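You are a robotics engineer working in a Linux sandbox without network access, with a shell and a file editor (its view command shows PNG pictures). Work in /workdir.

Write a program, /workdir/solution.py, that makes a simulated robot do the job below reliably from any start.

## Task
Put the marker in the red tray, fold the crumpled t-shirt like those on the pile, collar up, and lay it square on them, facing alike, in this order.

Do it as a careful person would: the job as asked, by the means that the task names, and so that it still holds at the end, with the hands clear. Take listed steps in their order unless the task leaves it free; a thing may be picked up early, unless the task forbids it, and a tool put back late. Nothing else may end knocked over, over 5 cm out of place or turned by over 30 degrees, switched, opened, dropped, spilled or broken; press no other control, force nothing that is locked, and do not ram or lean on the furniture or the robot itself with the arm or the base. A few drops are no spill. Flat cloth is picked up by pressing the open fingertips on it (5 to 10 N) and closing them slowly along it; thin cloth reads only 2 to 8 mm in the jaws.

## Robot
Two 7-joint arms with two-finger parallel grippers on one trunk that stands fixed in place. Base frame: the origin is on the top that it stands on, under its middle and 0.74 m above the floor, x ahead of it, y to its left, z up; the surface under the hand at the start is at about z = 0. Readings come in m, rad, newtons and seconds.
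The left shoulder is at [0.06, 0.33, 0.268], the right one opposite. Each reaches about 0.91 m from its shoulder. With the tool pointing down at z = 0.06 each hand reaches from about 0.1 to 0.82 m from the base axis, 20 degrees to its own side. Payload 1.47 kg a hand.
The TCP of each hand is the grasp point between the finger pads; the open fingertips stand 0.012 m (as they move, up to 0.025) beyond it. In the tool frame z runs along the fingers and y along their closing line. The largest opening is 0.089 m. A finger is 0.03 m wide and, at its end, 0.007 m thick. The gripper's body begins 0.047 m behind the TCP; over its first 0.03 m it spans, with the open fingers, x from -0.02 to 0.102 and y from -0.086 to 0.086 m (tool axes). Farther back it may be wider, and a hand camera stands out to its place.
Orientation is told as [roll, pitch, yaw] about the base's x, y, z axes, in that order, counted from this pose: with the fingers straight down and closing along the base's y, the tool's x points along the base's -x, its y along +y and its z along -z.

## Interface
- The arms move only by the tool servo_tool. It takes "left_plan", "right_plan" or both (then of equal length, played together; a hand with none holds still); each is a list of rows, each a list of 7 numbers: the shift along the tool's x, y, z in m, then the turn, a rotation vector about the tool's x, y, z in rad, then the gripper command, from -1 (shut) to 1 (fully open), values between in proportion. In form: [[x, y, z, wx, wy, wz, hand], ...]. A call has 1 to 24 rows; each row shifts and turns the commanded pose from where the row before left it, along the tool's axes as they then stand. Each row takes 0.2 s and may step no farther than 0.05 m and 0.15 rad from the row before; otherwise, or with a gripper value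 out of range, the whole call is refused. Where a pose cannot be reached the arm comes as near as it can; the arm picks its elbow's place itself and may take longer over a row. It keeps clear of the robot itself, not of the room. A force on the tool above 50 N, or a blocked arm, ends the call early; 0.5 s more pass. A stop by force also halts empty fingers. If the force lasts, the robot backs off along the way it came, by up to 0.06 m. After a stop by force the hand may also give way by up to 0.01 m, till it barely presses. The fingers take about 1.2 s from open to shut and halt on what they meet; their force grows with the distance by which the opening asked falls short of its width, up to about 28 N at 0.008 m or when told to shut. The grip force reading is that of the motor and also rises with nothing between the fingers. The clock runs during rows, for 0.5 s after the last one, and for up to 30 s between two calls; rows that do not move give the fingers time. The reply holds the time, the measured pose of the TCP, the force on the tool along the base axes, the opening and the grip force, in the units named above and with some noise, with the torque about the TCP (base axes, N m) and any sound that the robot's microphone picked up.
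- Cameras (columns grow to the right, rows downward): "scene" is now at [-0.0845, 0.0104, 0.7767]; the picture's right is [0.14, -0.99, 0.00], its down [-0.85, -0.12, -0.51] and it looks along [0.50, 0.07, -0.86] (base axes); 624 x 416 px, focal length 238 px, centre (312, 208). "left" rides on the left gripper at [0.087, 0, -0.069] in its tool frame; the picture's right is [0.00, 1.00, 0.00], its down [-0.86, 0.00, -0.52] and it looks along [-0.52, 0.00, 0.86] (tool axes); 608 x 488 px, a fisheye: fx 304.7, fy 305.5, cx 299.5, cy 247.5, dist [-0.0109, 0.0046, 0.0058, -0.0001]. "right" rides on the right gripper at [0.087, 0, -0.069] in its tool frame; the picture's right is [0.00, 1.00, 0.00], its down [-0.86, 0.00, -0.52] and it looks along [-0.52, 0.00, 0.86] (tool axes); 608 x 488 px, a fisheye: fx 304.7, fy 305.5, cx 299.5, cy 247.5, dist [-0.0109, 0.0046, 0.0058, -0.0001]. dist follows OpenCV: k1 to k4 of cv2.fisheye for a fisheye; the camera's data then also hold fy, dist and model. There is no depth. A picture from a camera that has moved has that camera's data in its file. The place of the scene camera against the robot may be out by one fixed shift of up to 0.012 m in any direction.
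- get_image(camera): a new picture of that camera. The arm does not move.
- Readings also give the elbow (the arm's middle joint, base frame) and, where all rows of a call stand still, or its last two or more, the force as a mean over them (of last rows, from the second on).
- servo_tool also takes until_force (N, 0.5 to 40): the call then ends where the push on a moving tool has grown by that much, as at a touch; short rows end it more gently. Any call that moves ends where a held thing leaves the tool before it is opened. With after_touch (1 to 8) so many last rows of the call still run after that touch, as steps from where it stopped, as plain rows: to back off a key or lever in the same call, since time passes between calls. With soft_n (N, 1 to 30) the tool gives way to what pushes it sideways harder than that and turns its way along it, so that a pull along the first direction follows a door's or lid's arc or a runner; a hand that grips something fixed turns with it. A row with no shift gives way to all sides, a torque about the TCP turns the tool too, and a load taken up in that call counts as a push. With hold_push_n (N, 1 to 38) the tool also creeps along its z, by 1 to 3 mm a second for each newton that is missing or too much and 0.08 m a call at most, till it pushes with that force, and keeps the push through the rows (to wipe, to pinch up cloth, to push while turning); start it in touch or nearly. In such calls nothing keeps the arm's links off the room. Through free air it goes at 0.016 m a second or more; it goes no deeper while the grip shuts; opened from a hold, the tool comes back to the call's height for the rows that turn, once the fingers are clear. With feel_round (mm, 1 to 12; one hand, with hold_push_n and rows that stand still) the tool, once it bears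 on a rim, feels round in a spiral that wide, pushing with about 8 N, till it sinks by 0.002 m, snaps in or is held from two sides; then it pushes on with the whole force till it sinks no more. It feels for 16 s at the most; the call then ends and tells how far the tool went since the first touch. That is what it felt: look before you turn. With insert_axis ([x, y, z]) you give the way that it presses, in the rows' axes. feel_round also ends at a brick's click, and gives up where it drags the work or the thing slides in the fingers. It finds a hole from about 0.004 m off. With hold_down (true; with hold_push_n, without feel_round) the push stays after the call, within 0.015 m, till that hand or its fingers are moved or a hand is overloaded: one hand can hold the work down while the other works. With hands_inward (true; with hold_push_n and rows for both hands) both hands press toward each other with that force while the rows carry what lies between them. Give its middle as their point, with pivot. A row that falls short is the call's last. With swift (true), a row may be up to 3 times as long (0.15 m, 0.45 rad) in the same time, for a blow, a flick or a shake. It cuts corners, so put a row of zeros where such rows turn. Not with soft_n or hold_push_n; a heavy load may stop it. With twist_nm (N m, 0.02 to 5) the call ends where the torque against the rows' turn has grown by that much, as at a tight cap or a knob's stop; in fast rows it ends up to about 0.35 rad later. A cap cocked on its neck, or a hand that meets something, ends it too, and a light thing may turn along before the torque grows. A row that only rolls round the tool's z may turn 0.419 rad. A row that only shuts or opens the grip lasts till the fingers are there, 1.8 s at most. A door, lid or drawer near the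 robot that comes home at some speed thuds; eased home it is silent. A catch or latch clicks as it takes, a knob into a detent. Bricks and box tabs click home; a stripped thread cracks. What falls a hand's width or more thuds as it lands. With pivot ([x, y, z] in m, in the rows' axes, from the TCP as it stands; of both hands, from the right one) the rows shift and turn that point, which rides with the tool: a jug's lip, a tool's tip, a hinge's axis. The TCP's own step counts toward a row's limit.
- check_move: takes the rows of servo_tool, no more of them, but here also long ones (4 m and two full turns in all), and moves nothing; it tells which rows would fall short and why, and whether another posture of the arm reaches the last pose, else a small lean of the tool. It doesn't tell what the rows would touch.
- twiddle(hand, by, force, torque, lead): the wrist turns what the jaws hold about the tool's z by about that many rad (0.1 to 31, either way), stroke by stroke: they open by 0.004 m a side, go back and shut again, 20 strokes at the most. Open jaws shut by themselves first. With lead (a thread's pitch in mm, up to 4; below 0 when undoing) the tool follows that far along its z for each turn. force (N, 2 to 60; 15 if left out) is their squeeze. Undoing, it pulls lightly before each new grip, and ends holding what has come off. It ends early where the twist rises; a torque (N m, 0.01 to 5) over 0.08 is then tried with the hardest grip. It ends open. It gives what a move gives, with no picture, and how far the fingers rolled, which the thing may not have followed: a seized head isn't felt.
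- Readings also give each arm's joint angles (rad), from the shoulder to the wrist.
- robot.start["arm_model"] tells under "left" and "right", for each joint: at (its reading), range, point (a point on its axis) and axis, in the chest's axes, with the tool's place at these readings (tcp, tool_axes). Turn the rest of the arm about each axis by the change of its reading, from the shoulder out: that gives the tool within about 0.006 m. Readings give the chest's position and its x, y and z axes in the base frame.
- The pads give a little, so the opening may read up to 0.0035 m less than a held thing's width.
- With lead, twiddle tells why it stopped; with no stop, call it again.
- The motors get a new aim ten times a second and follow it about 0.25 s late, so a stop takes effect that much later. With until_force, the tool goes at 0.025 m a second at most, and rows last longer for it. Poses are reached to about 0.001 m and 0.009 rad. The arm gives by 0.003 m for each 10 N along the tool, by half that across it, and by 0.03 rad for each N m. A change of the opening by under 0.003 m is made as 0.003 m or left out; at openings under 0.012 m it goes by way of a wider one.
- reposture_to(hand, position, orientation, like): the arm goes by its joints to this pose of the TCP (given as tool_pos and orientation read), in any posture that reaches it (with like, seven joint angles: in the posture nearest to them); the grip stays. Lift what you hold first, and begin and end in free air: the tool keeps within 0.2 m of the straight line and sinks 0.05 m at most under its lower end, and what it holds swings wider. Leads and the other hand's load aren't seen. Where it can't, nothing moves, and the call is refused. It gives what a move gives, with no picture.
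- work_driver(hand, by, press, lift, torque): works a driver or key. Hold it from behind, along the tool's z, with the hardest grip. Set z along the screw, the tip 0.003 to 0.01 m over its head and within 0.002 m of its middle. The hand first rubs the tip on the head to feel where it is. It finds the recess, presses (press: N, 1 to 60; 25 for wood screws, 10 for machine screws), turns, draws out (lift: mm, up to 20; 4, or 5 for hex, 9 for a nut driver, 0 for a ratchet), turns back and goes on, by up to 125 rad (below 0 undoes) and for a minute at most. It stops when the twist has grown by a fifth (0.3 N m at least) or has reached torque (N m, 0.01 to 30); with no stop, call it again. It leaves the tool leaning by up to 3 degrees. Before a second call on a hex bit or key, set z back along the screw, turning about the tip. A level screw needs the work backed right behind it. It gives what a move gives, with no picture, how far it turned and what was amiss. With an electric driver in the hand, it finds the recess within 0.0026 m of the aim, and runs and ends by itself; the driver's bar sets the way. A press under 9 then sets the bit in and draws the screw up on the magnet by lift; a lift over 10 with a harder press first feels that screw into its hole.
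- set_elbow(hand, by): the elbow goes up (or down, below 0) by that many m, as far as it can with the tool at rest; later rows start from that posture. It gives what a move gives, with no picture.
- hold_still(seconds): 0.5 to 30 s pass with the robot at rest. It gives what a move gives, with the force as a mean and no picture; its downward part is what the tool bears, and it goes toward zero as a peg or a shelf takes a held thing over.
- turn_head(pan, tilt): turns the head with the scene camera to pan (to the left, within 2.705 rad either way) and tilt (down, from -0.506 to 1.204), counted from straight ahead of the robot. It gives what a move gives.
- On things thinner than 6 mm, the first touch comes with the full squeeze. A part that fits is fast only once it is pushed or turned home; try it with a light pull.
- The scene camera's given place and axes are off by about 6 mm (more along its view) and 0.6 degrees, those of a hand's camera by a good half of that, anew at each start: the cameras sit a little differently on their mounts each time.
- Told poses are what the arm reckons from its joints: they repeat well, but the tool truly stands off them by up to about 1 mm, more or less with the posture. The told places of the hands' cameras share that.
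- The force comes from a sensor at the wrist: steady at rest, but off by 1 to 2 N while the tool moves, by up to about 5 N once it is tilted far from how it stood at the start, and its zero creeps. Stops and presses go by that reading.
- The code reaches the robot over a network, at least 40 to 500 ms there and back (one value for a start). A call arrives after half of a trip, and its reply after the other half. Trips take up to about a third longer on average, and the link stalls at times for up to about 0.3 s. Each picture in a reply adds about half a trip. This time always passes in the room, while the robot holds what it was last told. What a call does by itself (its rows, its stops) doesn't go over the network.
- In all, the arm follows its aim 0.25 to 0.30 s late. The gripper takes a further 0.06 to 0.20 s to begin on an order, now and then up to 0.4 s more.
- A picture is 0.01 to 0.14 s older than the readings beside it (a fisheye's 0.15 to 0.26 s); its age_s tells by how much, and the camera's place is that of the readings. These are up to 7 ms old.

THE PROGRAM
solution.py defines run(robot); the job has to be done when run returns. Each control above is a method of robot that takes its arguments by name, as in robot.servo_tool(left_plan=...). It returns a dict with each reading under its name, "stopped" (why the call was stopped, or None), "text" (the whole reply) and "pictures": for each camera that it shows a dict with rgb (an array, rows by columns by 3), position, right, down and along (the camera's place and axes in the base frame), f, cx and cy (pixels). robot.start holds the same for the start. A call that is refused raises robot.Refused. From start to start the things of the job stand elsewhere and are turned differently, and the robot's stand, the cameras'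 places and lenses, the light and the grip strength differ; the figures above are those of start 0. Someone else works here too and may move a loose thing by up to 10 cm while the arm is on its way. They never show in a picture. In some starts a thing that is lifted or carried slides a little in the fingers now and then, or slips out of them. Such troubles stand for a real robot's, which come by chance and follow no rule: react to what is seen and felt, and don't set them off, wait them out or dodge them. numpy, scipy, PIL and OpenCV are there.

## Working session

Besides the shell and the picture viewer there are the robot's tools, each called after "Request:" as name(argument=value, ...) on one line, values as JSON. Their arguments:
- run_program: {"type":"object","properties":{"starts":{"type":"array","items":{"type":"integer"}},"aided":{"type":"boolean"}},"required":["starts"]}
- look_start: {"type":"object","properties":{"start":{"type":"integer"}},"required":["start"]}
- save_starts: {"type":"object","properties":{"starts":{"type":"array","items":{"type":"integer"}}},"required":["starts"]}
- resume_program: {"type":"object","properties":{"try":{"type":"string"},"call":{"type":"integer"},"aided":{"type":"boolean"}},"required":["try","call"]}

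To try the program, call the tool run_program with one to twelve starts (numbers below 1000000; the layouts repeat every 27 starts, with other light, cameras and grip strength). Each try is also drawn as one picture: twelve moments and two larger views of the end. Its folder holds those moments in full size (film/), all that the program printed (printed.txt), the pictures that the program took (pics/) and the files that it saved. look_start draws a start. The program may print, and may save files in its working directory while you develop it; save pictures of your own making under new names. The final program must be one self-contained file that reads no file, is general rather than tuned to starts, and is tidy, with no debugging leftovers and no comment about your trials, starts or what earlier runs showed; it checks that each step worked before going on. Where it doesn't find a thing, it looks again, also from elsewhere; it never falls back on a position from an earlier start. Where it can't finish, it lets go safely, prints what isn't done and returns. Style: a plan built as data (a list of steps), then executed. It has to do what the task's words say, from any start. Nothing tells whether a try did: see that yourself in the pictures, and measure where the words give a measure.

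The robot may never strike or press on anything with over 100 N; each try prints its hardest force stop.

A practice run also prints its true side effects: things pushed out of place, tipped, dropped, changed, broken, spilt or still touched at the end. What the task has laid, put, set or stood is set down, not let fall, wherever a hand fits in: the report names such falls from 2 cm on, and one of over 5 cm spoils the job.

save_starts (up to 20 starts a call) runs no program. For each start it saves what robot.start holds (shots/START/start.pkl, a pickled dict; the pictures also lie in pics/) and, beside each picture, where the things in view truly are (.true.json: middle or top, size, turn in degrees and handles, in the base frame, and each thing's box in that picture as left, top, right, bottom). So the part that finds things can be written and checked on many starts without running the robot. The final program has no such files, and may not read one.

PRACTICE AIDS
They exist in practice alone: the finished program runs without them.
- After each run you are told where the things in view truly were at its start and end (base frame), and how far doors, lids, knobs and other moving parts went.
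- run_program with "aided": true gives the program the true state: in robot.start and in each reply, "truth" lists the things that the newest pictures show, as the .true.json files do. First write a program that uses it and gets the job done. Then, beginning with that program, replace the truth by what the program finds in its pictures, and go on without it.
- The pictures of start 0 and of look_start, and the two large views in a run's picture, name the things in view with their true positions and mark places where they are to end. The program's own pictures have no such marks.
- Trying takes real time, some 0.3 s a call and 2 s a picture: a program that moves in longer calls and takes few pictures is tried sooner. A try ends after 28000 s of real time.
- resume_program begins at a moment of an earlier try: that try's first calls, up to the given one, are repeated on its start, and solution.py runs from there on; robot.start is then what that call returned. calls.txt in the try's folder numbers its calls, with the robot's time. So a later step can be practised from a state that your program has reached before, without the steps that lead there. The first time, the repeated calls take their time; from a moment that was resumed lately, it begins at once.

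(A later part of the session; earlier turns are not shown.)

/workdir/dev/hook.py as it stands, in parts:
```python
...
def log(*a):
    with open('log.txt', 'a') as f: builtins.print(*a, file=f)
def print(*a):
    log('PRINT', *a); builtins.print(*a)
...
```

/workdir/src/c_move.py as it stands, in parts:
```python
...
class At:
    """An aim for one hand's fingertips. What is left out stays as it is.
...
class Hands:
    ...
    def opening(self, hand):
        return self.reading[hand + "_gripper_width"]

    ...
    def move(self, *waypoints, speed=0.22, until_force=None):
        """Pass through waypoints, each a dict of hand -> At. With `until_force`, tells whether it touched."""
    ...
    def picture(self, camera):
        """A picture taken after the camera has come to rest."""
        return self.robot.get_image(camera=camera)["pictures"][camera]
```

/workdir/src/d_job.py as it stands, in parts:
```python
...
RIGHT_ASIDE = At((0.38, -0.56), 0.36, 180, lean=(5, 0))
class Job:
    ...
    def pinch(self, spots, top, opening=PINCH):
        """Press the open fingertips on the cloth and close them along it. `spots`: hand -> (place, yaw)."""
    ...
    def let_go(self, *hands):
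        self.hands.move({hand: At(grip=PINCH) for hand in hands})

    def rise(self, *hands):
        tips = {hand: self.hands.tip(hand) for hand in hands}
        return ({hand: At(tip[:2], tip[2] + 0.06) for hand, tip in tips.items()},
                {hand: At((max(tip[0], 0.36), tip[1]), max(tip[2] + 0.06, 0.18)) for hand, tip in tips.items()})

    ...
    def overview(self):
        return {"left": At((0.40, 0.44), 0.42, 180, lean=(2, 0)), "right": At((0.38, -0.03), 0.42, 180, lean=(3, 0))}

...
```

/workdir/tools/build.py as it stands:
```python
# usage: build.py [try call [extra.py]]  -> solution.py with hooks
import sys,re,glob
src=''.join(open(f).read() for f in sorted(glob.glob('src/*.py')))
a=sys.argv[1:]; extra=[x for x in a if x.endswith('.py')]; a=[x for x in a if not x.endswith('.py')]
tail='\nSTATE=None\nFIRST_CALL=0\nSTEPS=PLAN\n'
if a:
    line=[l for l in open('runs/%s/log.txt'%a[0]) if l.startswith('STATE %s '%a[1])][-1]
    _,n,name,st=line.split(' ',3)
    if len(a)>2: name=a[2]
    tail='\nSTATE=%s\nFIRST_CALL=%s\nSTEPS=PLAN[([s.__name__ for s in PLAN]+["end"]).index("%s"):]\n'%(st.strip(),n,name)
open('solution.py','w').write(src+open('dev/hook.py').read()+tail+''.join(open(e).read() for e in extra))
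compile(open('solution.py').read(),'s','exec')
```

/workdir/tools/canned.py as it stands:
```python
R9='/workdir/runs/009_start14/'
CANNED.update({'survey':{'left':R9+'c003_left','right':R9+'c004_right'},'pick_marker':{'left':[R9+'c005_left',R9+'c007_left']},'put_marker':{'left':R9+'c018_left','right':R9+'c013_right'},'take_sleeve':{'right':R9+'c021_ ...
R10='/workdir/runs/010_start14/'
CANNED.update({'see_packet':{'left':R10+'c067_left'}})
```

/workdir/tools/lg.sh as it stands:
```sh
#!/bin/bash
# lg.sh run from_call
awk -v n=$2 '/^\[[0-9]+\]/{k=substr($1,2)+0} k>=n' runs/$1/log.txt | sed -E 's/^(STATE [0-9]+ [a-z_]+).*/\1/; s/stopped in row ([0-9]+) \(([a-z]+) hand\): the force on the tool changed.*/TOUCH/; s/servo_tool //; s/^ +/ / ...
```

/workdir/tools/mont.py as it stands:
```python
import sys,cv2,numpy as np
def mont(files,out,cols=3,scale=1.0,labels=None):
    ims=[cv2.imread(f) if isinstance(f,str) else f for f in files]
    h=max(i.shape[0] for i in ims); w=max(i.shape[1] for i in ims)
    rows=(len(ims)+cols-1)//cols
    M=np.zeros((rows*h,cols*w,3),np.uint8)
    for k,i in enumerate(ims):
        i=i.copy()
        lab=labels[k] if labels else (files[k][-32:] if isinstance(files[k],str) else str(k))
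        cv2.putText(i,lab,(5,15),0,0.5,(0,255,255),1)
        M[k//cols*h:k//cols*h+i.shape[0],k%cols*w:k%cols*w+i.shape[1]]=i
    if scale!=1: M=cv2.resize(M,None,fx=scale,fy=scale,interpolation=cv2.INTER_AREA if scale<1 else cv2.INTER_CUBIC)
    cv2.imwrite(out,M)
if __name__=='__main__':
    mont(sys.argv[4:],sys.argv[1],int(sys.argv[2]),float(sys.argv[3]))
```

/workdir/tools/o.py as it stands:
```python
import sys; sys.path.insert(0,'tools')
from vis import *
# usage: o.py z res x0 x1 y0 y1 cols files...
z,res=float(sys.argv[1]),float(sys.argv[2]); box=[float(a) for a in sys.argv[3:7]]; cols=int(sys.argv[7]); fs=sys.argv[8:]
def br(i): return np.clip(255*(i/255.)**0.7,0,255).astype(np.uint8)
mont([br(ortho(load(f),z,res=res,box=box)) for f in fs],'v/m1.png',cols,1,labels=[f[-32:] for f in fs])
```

View /workdir/v/a.png

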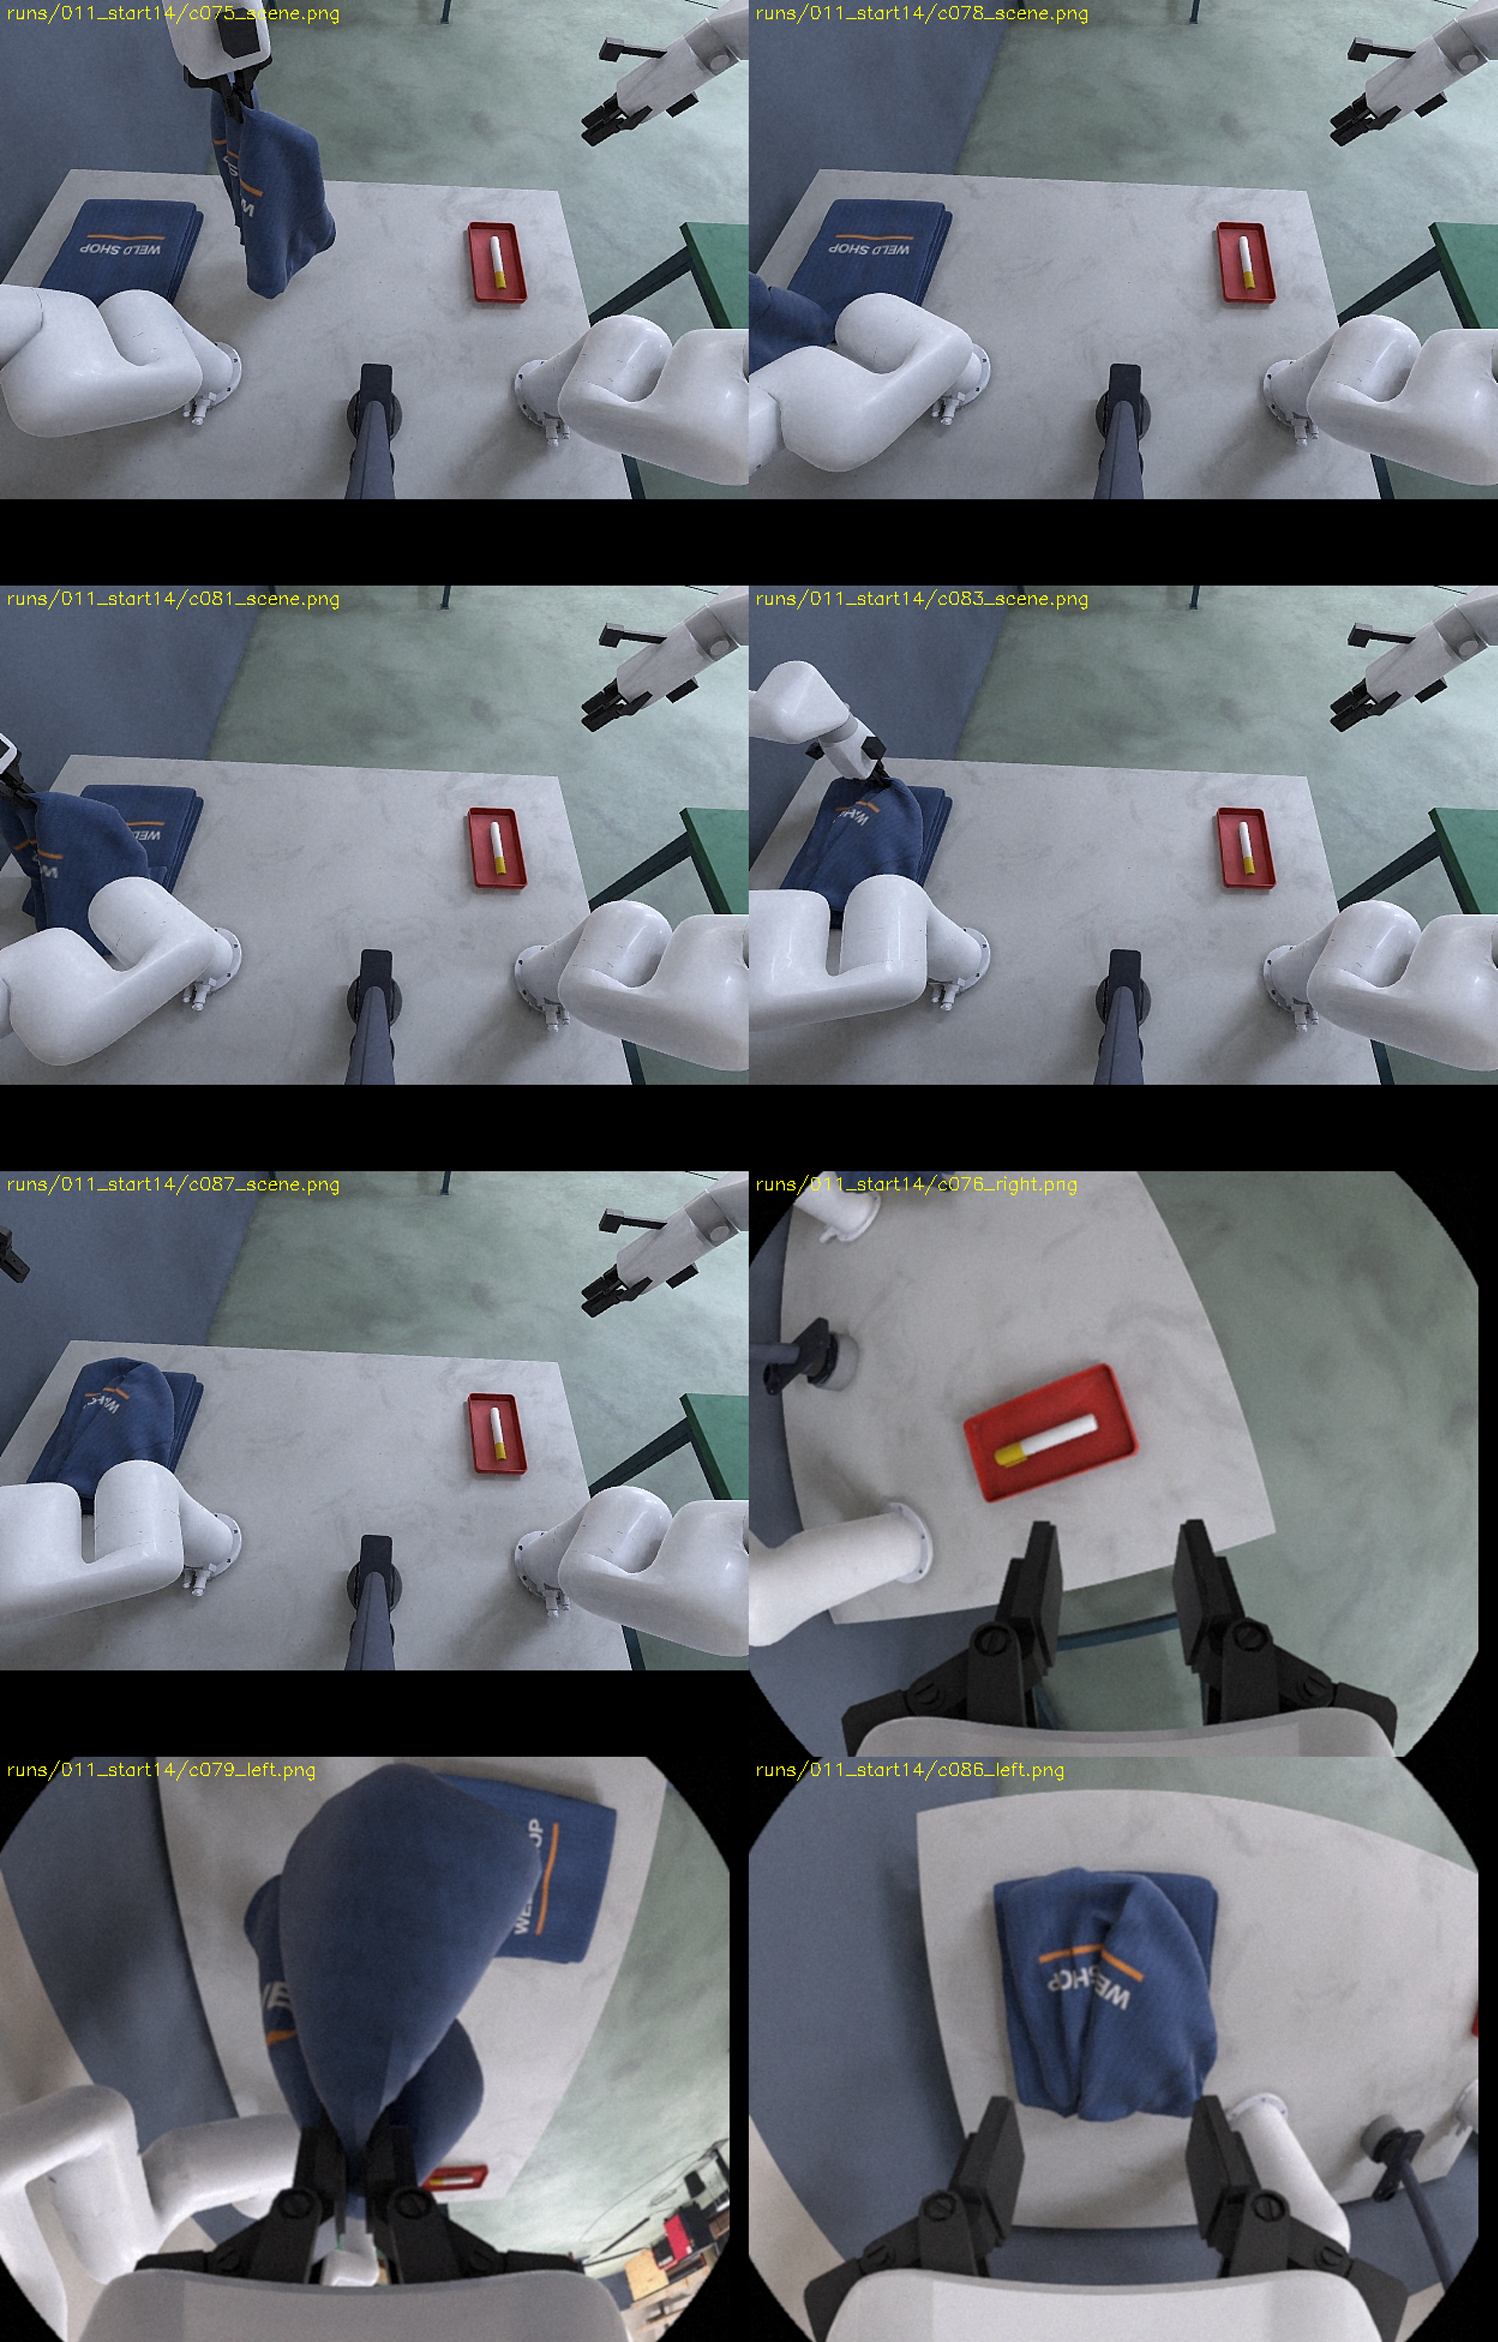

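```bash
cd /workdir && R=runs/010_start14 && python3 tools/o.py 0.012 0.0007 0.15 0.62 -0.12 0.38 2 $R/c067_left.png $R/c068_right.png
```

```text
(no output)
```

View /workdir/v/m1.png

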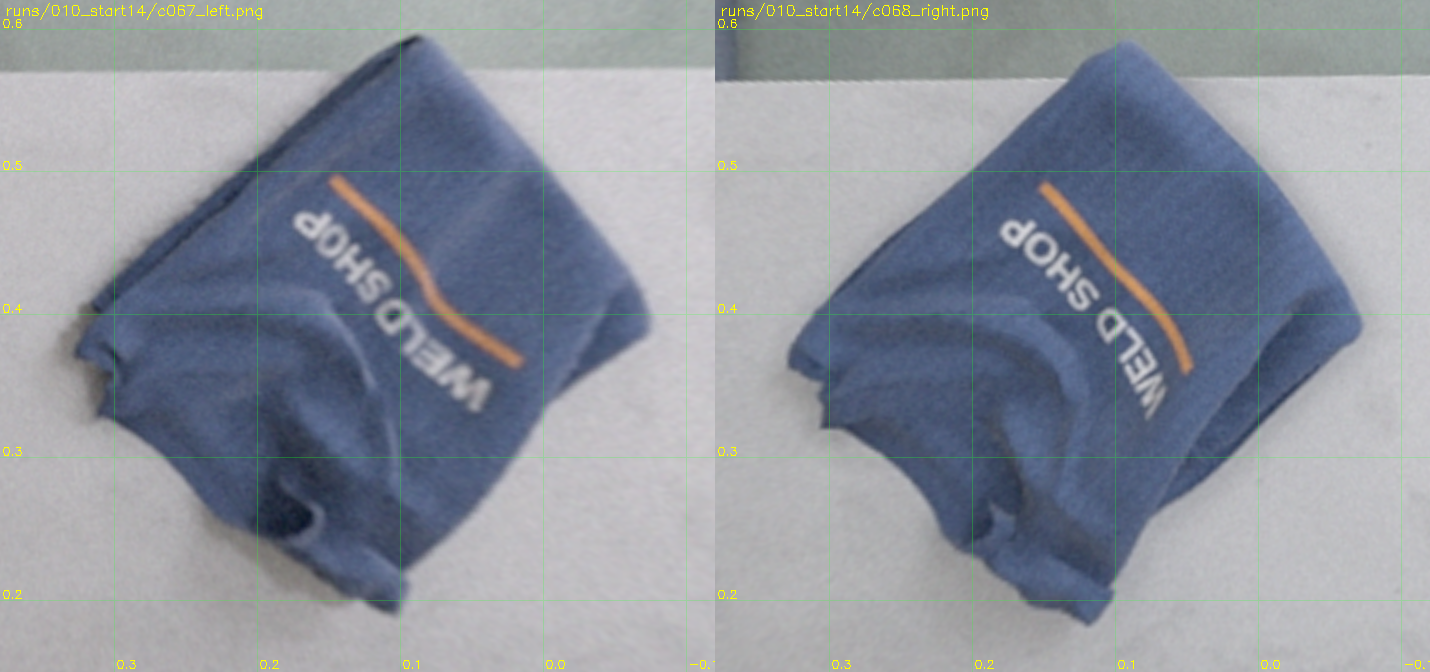

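```bash
cd /workdir && cat > dev/x2.py <<'E'

def tow(self):
    hands = self.hands
    hands.move({"right": RIGHT_ASIDE})
    self.pinch({"left": ((0.406, 0.278), 130)}, 0.05, 0.06)
    print("width", hands.opening("left"))
    hands.move({"left": At((0.406, 0.31), 0.05)}, {"left": At((0.41, 0.42), 0.085)}, {"left": At((0.413, 0.5), 0.085, 135)}, speed=0.12)
    hands.picture("scene")
    hands.move({"left": At((0.42, 0.62), 0.075, 140)}, {"left": At((0.39, 0.655), 0.07, 145)}, speed=0.12)
    hands.picture("scene")
    hands.move({"left": At((0.23, 0.705), 0.065, 175)}, {"left": At((0.198, 0.712), 0.05, 180)}, speed=0.12)
    hands.picture("scene")
    hands.move({"left": At(grip=0.06)})
    hands.move({"left": At(z=0.15)}, {"left": At(self.pile.middle + (0.08, 0), 0.38, 180, lean=(4, 0))})
    hands.picture("left")
STEPS = [tow]
E
python3 tools/build.py 010_start14 68 dev/x2.py && python3 tools/mock.py
```

```text
MOCK tow {'right elbow': -0.095} (np.float64(0.393), 2, 3)
width 0.003
time 20.400000000000002
```

Request:
resume_program(try="010_start14", call=68, aided=true)

```text
start 14: the program ran to its end; ended at 159 s after 13 calls; force stops 0; side effects: none; picture: runs/012_start14/film.png
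truly, at the start (base frame, m): marker middle [0.521, 0.473, 0.01], turned 78.0 degrees; red tray top [0.343, -0.26, 0.004], turned 91.0 degrees; blue work t-shirt middle [0.352, 0.154, 0.02], its own corners (two of the hem, then the upper outer ends) [[0.428, -0.099, 0.01], [0.367, 0.095, 0.001], [0.333, 0.195, 0.02], [0.362, -0.111, 0.006]], the middle of its top edge [0.324, 0.108, 0.002], 25% lying open; red tray middle [0.343, -0.26, 0.013], turned 91.0 degrees; folded blue t-shirt middle [0.277, 0.589, 0.029], turned 91.0 degrees; folded blue t-shirt middle [0.271, 0.583, 0.01], turned 89.0 degrees
truly, at the end (base frame, m): marker middle [0.339, -0.265, 0.014], turned -179.0 degrees; red tray top [0.343, -0.26, 0.004], turned 91.0 degrees; blue work t-shirt middle [0.332, 0.61, 0.053], its own corners (two of the hem, then the upper outer ends) [[0.24, 0.498, 0.043], [0.182, 0.652, 0.041], [0.259, 0.729, 0.056], [0.264, 0.533, 0.072]], the middle of its top edge [0.177, 0.604, 0.041], 26% lying open; folded blue t-shirt middle [0.277, 0.591, 0.029], turned 92.0 degrees; folded blue t-shirt middle [0.271, 0.583, 0.01], turned 89.0 degrees
width 0.008
```

```bash
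cd /workdir; R=runs/012_start14; bash tools/lg.sh 012_start14 68; python3 tools/mont.py v/a.png 2 1.2 $R/c0*_scene.png $R/c0*_left.png
```

```text
[69] rows=13 t=138.1 real=4 
 r [0.3771,-0.5603,0.3857] [0.0,5.0,-180.0] F [-0.3,0.1,0.2] w 0.04 E -0.029
[70] rows=10 t=140.9 real=7 
 l [0.4049,0.2783,0.0736] [-0.0,0.0,130.0] F [-0.3,0.0,0.4] w 0.0601 E 0.0889
[71] rows=3 t=143.7 real=39 TOUCH
 l [0.4073,0.2775,0.0307] [0.0,0.0,130.0] F [-0.1,-0.4,2.3] w 0.0601 E 0.1181
[72] rows=2 t=146.3 real=89 
 l [0.4096,0.2773,0.0324] [-0.0,1.0,130.0] F [-0.3,-0.7,13.5] w 0.008 E 0.1181
PRINT width 0.008
[73] rows=12 t=149.3 real=127 
 l [0.4114,0.5006,0.1093] [0.0,-0.0,135.0] F [-0.5,0.2,-0.1] w 0.0071 E 0.0402
[74] pic c074_scene 0.022
 TRUTH {'top_z': 0.122,'own_corners': [[0.268,0.373,0.004],[0.361,0.49,0.049],[0.46,0.463,0.081],[0.302,0.359,0.038]],'neck': [0.315,0.463,0.044]}
[75] rows=8 t=151.7 real=159 
 l [0.3888,0.6554,0.0943] [-0.0,0.0,145.0] F [0.3,-1.3,0.1] w 0.0071 E 0.0469
[76] pic c076_scene 0.046
 TRUTH {'top_z': 0.107,'own_corners': [[0.295,0.46,0.044],[0.344,0.623,0.042],[0.448,0.633,0.07],[0.335,0.466,0.073]],'neck': [0.303,0.585,0.041]}
[77] rows=9 t=154.3 real=196 
 l [0.197,0.7118,0.0753] [-0.0,0.0,-180.0] F [1.7,-0.7,1.7] w 0.0071 E 0.002
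[78] pic c078_scene 0.047
 TRUTH {'top_z': 0.102,'own_corners': [[0.24,0.498,0.043],[0.183,0.656,0.04],[0.259,0.727,0.062],[0.264,0.533,0.072]],'neck': [0.178,0.607,0.041]}
[79] rows=1 t=156.1 real=217 
 l [0.1966,0.7121,0.0744] [0.0,0.0,-180.0] F [-0.5,0.1,0.3] w 0.0603 E 0.0019
[80] rows=11 t=158.9 real=228 
 l [0.3641,0.5899,0.404] [-0.0,4.0,180.0] F [-0.1,-0.5,-0.1] w 0.0603 E -0.0031
[81] pic c081_left 0.208
 TRUTH {'top_z': 0.102,'own_corners': [[0.24,0.498,0.043],[0.182,0.652,0.041],[0.259,0.729,0.056],[0.264,0.533,0.072]],'neck': [0.177,0.604,0.041]}
STATE 81 end
```

View /workdir/v/a.png

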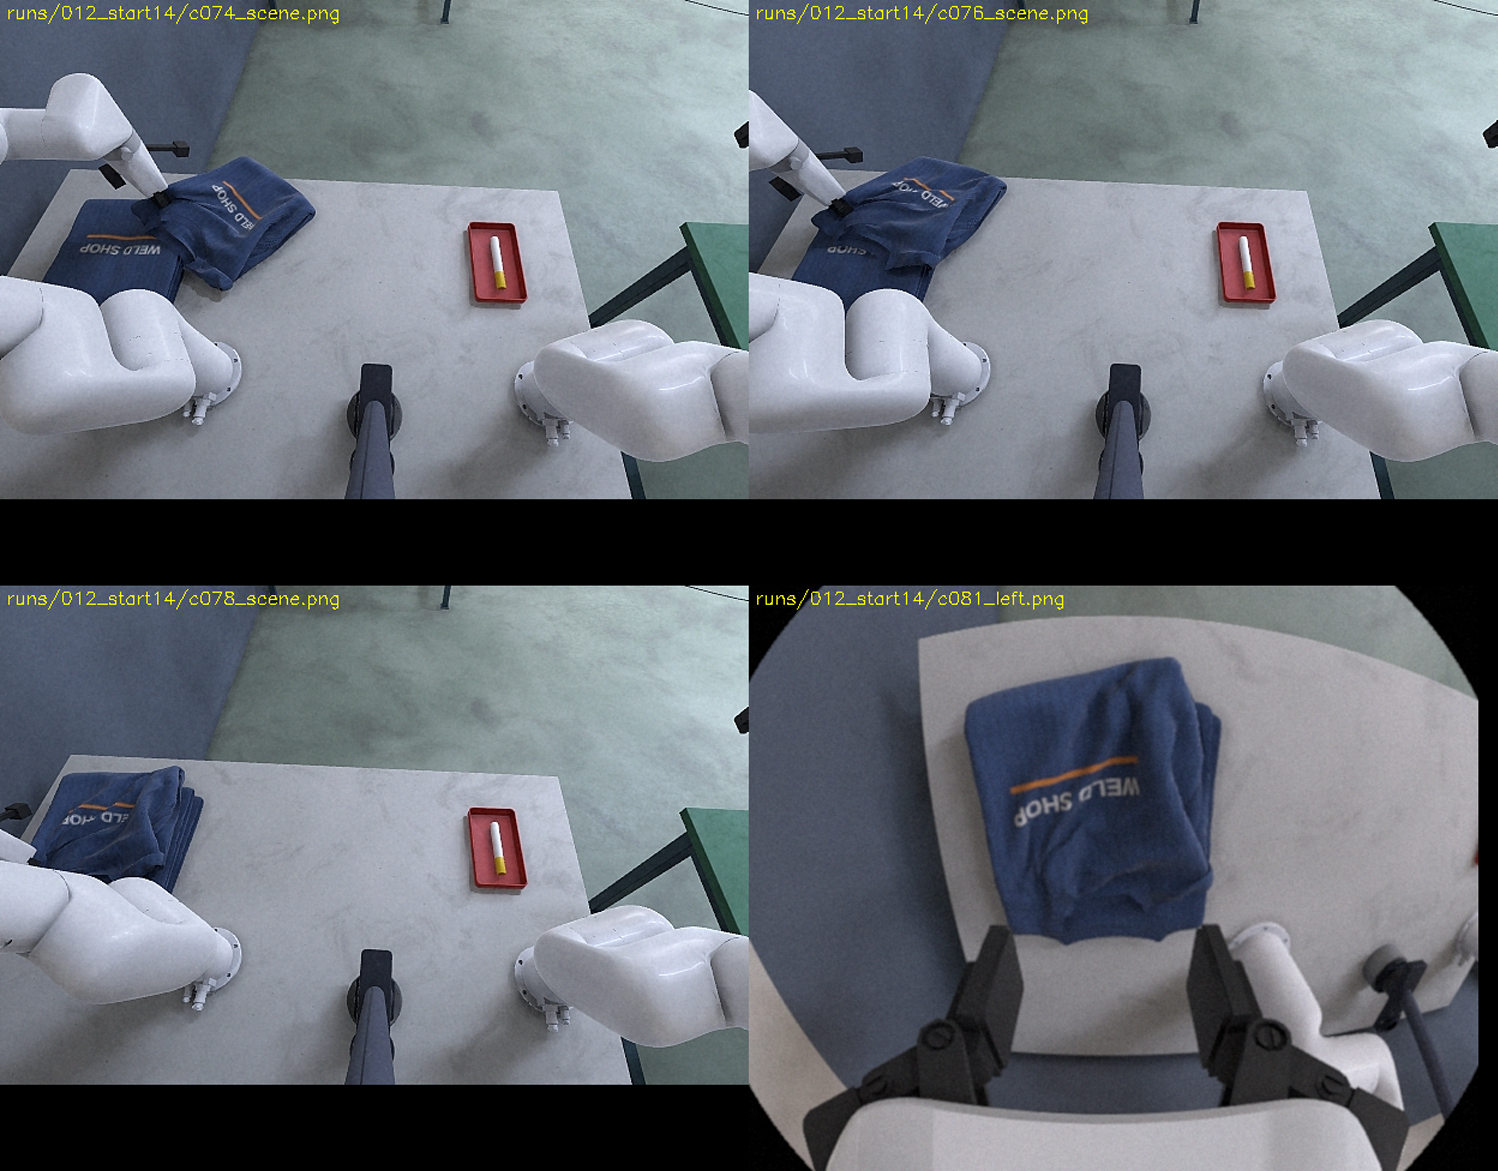

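```bash
cd /workdir && bash tools/lg.sh 010_start6 24 | head -64; ls runs/010_start6/film
```

```text
[24] rows=2 t=50.9 real=99 
 r [0.3608,0.0066,0.027] [-0.0,-0.0,135.0] F [0.1,0.6,4.4] w 0.0036 E 0.196
STATE 24 take_hem
[25] rows=8 t=54.2 real=130 
 l [0.5655,0.1514,0.2259] [-0.0,0.0,150.0] F [-0.3,-0.3,-0.1] w 0.0396 E 0.1631
 r [0.2431,-0.0546,0.1545] [0.0,-0.0,135.0] F [-0.1,0.8,-0.2] w 0.0036 E -0.042
[26] pic c026_left 0.183
 TRUTH {'top_z': 0.149,'own_corners': [[0.506,-0.08,0.012],[0.412,0.107,0.001],[0.356,0.193,0.021],[0.243,-0.109,0.099]],'neck': [0.356,0.096,0.002]}
[27] rows=7 t=57.9 real=165 
 l [0.5026,-0.0237,0.0558] [0.0,0.0,144.0] F [-0.2,0.2,-0.2] w 0.0396 E 0.1991
[28] rows=2 t=60.2 real=186 TOUCH
 l [0.5033,-0.0235,0.0296] [0.0,0.0,144.0] F [0.3,0.0,1.7] w 0.0396 E 0.2078
[29] rows=2 t=66.3 real=262 
 l [0.5036,-0.0236,0.0299] [-0.0,0.0,144.0] F [-0.3,0.6,4.3] w 0.0056 E 0.2079
STATE 29 spread
[30] rows=22 t=71.6 real=324 
 l [0.5163,0.4523,0.5549] [12.0,4.0,-90.0] F [-0.2,-2.6,-0.9] w 0.0048 E 0.13
 r [0.5128,-0.0782,0.5532] [-19.0,0.0,120.0] F [-0.2,2.6,-1.3] w 0.0036 E 0.1369
[31] rows=10 t=74.4 real=359 
 l [0.7314,0.5465,0.4031] [26.0,8.0,-89.0] F [-0.3,-2.8,-0.4] w 0.0048 E 0.253
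 r [0.7273,0.0133,0.4001] [-36.0,-7.0,108.0] F [-0.5,2.1,-0.2] w 0.0036 E 0.246
PRINT tension 2.45 0.5225555555555556
[32] set_elbow rows=0 t=75.8 real=374 
 l [0.7315,0.5461,0.4022] [26.0,8.0,-89.0] F [-0.2,-2.7,-0.7] w 0.0048 E 0.2449
[33] set_elbow rows=0 t=77.0 real=383 
 r [0.7271,0.0133,0.3987] [-36.0,-7.0,108.0] F [-0.5,2.0,-0.7] w 0.0036 E 0.246
[34] pic c034_scene 0.021
 TRUTH {'top_z': 0.395,'own_corners': [[0.765,0.588,0.384],[0.735,0.611,-0.032],[0.698,0.118,-0.209],[0.774,0.005,0.333]],'neck': [0.749,-0.007,0.137]}
[35] rows=16 t=81.6 real=429 
 l [0.4207,0.5561,0.1015] [-0.0,0.0,-90.0] F [-0.3,-2.0,-0.7] w 0.0032 E 0.1209
 r [0.3513,0.0386,0.0804] [-0.0,0.0,95.0] F [0.6,1.8,0.2] w 0.0036 E 0.1542
[36] rows=5 t=83.5 real=451 
 l [0.2581,0.5598,0.187] [-5.0,-6.0,-90.0] F [-0.3,-1.5,-0.1] w 0.0032 E -0.0343
 r [0.2107,0.0388,0.2051] [-0.0,-0.0,85.0] F [-0.7,1.7,-0.5] w 0.0036 E 0.0199
STATE 36 fold_near_side
[37] pic c037_right 0.178
 TRUTH {'top_z': 0.198,'own_corners': [[0.28,0.594,0.153],[0.597,0.593,0.005],[0.636,0.051,-0.084],[0.238,0.011,0.134]],'neck': [0.338,-0.028,0.006]}
[38] pic c038_scene 0.042
 TRUTH {'top_z': 0.198,'own_corners': [[0.281,0.594,0.153],[0.597,0.593,0.005],[0.637,0.051,-0.083],[0.238,0.011,0.133]],'neck': [0.338,-0.028,0.005]}
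PRINT near side [ 1.2523 -0.3738] 264.09490608741345 0.0
PRINT drag {'left': array([0.3511,0.5573]),'right': array([0.2881,0.0377])} [array([0.2555,0.5573,0.16  ]),array([0.2105,0.0377,0.18  ])]
[39] rows=8 t=87.0 real=492 
 l [0.2515,0.5692,0.0872] [-0.0,0.0,-90.0] F [-0.3,-2.0,-0.5] w 0.0032 E -0.0019
 r [0.2337,0.0452,0.0556] [0.0,-0.0,85.0] F [0.1,1.7,0.7] w 0.0036 E 0.123
[40] pic c040_scene 0.032
 TRUTH {'top_z': 0.081,'own_corners': [[0.277,0.607,0.066],[0.595,0.595,0.005],[0.641,0.052,-0.078],[0.219,0.034,0.007]],'neck': [0.336,-0.032,0.002]}
[41] rows=1 t=89.2 real=526 
 l [0.2524,0.5692,0.0872] [-0.0,0.0,-90.0] F [-0.1,-0.6,-0.3] w 0.0404 E -0.0019
 r [0.2337,0.0446,0.0548] [0.0,-0.0,85.0] F [-0.1,0.2,0.2] w 0.0396 E 0.123
[42] rows=19 t=94.7 real=564 
 l [0.401,0.4398,0.4464] [0.0,2.0,180.0] F [-0.1,-0.2,-0.3] w 0.0404 E 0.001
 r [0.3794,-0.0298,0.4449] [0.0,3.0,180.0] F [-0.1,-0.1,0.0] w 0.0396 E 0.071
STATE 42 fold_far_side
[43] pic c043_left 0.184
 TRUTH {'top_z': 0.066,'own_corners': [[0.432,0.6,0.048],[0.595,0.595,0.005],[0.64,0.052,-0.078],[0.429,0.061,0.005]],'neck': [0.337,-0.034,0.002]}
[44] pic c044_right 0.162
PRINT far side [ 0.3291 -0.0493] 85.82309944019036 1.0 [0.0499 0.038 ] [0.2633 0.2374]
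[45] rows=15 t=100.0 real=573 
 l [0.593,0.5692,0.0706] [-1.0,0.0,-94.0] F [-0.4,0.0,-0.4] w 0.0404 E 0.2671
 r [0.593,0.0769,0.0696] [-0.0,0.0,86.0] F [-0.3,-0.2,0.0] w 0.0396 E 0.276
[46] rows=3 t=103.0 real=584 TOUCH
 l [0.5927,0.5692,0.0271] [-1.0,0.0,-94.0] F [0.0,-0.1,1.2] w 0.0404 E 0.2819
[47] rows=3 t=106.1 real=612 TOUCH
 r [0.5933,0.0769,0.0266] [-0.0,0.0,86.0] F [-0.3,0.4,2.0] w 0.0396 E 0.2831
00_0s.png
01_13s.png
02_27s.png
03_39s.png
04_54s.png
05_66s.png
06_77s.png
07_84s.png
08_95s.png
09_106s.png
10_114s.png
11_122s.png
```

```bash
cd /workdir && R=runs/010_start6; python3 tools/mont.py v/a.png 2 1.2 $R/c038_scene.png $R/c040_scene.png $R/film/07_84s.png $R/film/08_95s.png runs/010_start14/c038_scene.png runs/010_start14/c040_scene.png; cat $R/printed.txt | tail -20 | cut -c1-300; sed -n 38,45p $R/calls.txt
```

```text
tension 2.45 0.5225555555555556
near side [ 1.2523 -0.3738] 264.09490608741345 0.0
drag {'left': array([0.3511, 0.5573]), 'right': array([0.2881, 0.0377])} [array([0.2555, 0.5573, 0.16  ]), array([0.2105, 0.0377, 0.18  ])]
far side [ 0.3291 -0.0493] 85.82309944019036 1.0 [0.0499 0.038 ] [0.2633 0.2374]
Traceback (most recent call last):
  File "solution.py", line 853, in run
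    snapshot(job, spy, step.__name__); step(job)
                                       ~~~~^^^^^
  File "solution.py", line 752, in lift_shoulders
    raise Trouble("the folded sides are not seen")
<run_path>.Trouble: the folded sides are not seen

38 84.4 s get_image
39 87.0 s servo_tool
40 87.3 s get_image
41 89.2 s servo_tool
42 94.7 s servo_tool
43 95.0 s get_image
44 95.6 s get_image
45 100.0 s servo_tool
```

View /workdir/v/a.png

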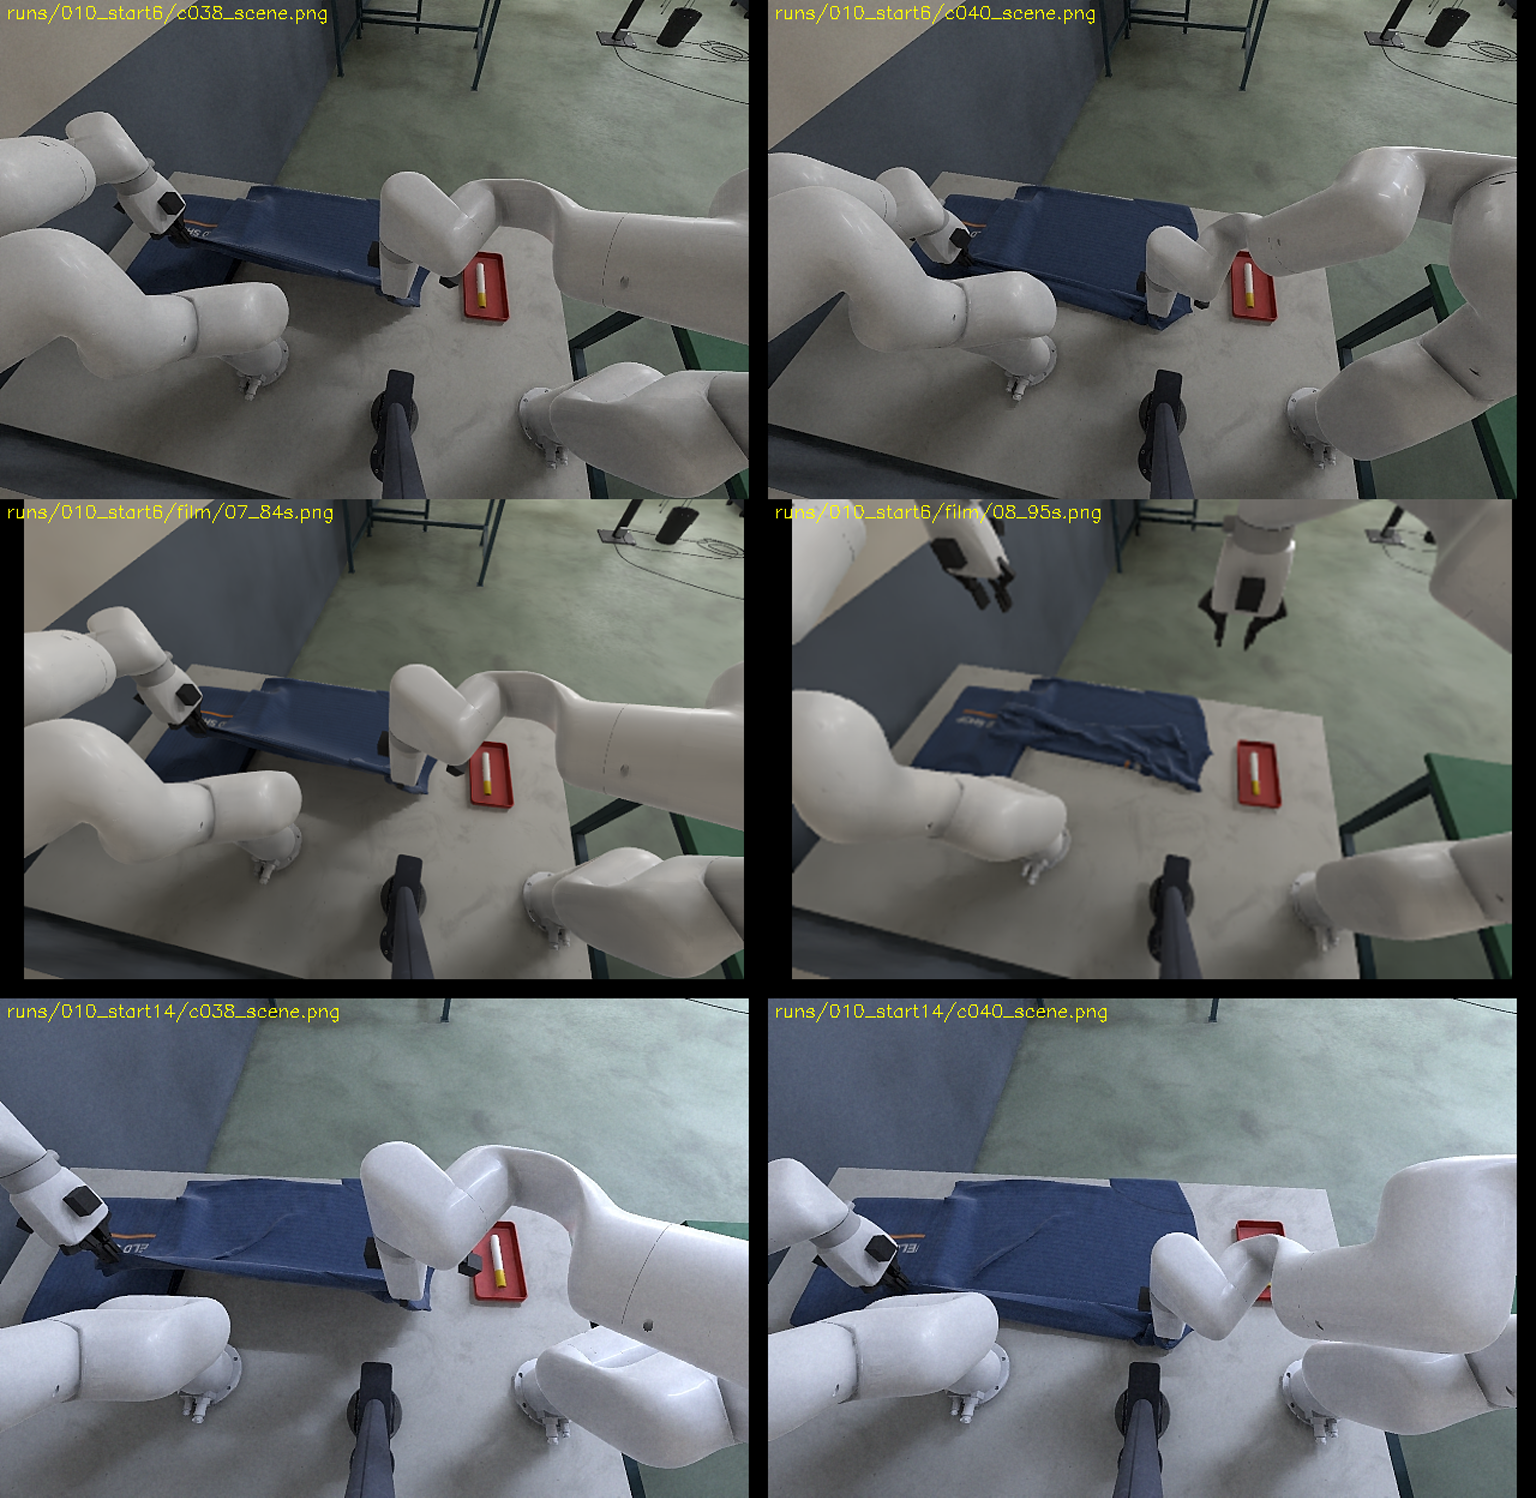

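```bash
cd /workdir && python3 tools/o.py 0.008 0.0008 0.12 0.62 -0.25 0.35 2 runs/010_start14/c021_right.png runs/010_start14/c026_left.png runs/010_start6/c021_right.png runs/010_start6/c026_left.png; cp v/m1.png v/a.png;  python3 tools/mont.py v/b.png 2 1.2 runs/010_start14/c034_scene.png runs/010_start6/c034_scene.png
```

```text
(no output)
```

View /workdir/v/a.png

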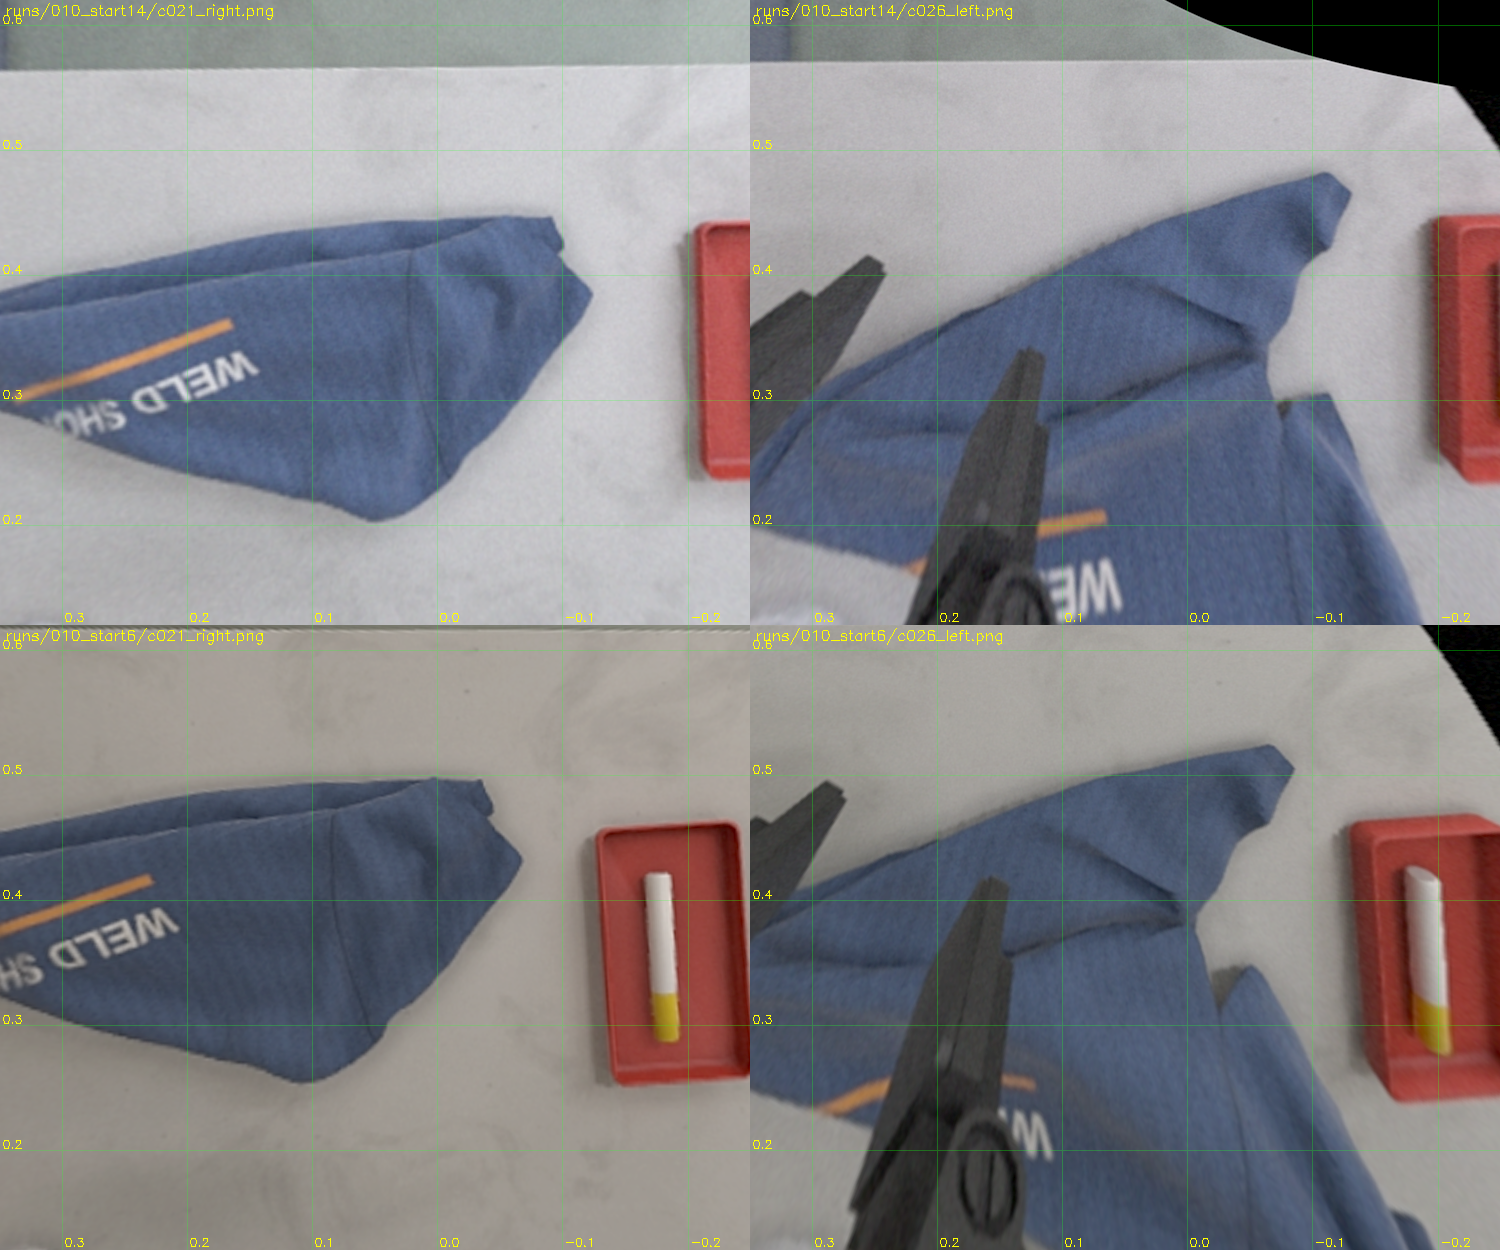

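View /workdir/v/b.png

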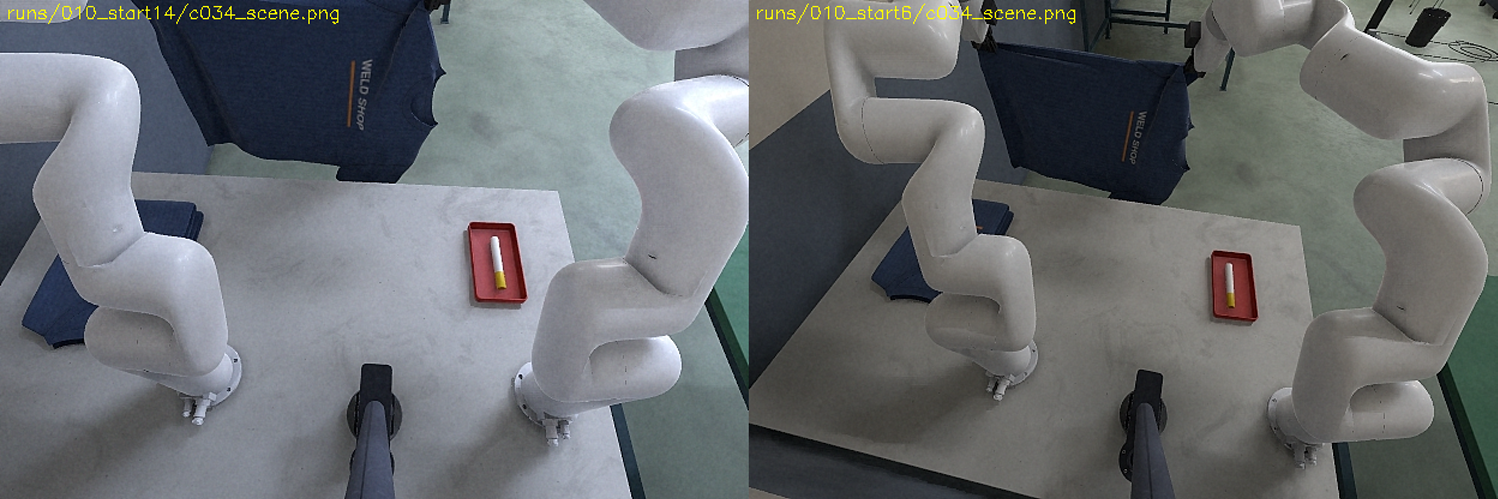

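```bash
cd /workdir && cat > dev/x3.py <<'E'

def watch(self):
    hands = self.hands
    def pics():
        for c in ("left", "right", "scene"): hands.picture(c)
    pics()
    self.let_go("left", "right")
    pics()
    a, b = self.rise("left", "right")
    hands.move(a); pics()
    hands.move(b); pics()
    hands.move(self.overview()); pics()
STEPS = [watch]
E
python3 - <<'E'
import re
l=[x for x in open('/workdir/runs/010_start6/log.txt') if x.startswith('STATE 36 ')][0]
st=eval(l.split(' ',3)[3])
st[1]['left']=('np',[0.2515,0.5692,0.06,270,0,0,0]); st[1]['right']=('np',[0.2337,0.0452,0.03,85,0,0,0])
open('/workdir/runs/010_start6/log.txt','a').write('STATE 40 fold_near_side %r\n'%(st,))
E
python3 tools/build.py 010_start6 40 dev/x3.py
```

```text
(no output)
```

Request:
resume_program(try="010_start6", call=40, aided=true)

```text
start 6: the program ran to its end; ended at 106 s after 19 calls; force stops 0; side effects: none; picture: runs/013_start6/film.png
truly, at the start (base frame, m): marker middle [0.563, 0.412, 0.01], turned 68.0 degrees; red tray top [0.363, -0.19, 0.004], turned 94.0 degrees; blue work t-shirt middle [0.402, 0.204, 0.02], its own corners (two of the hem, then the upper outer ends) [[0.478, -0.049, 0.01], [0.417, 0.145, 0.001], [0.383, 0.245, 0.02], [0.412, -0.061, 0.006]], the middle of its top edge [0.374, 0.158, 0.002], 25% lying open; red tray middle [0.363, -0.19, 0.013], turned 94.0 degrees
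truly, at the end (base frame, m): marker middle [0.358, -0.183, 0.014], turned -177.0 degrees; red tray top [0.363, -0.19, 0.004], turned 94.0 degrees; blue work t-shirt middle [0.441, 0.253, 0.011], its own corners (two of the hem, then the upper outer ends) [[0.413, 0.6, 0.058], [0.595, 0.596, 0.005], [0.64, 0.052, -0.078], [0.413, 0.072, 0.015]], the middle of its top edge [0.337, -0.033, 0.002], 56% lying open
```

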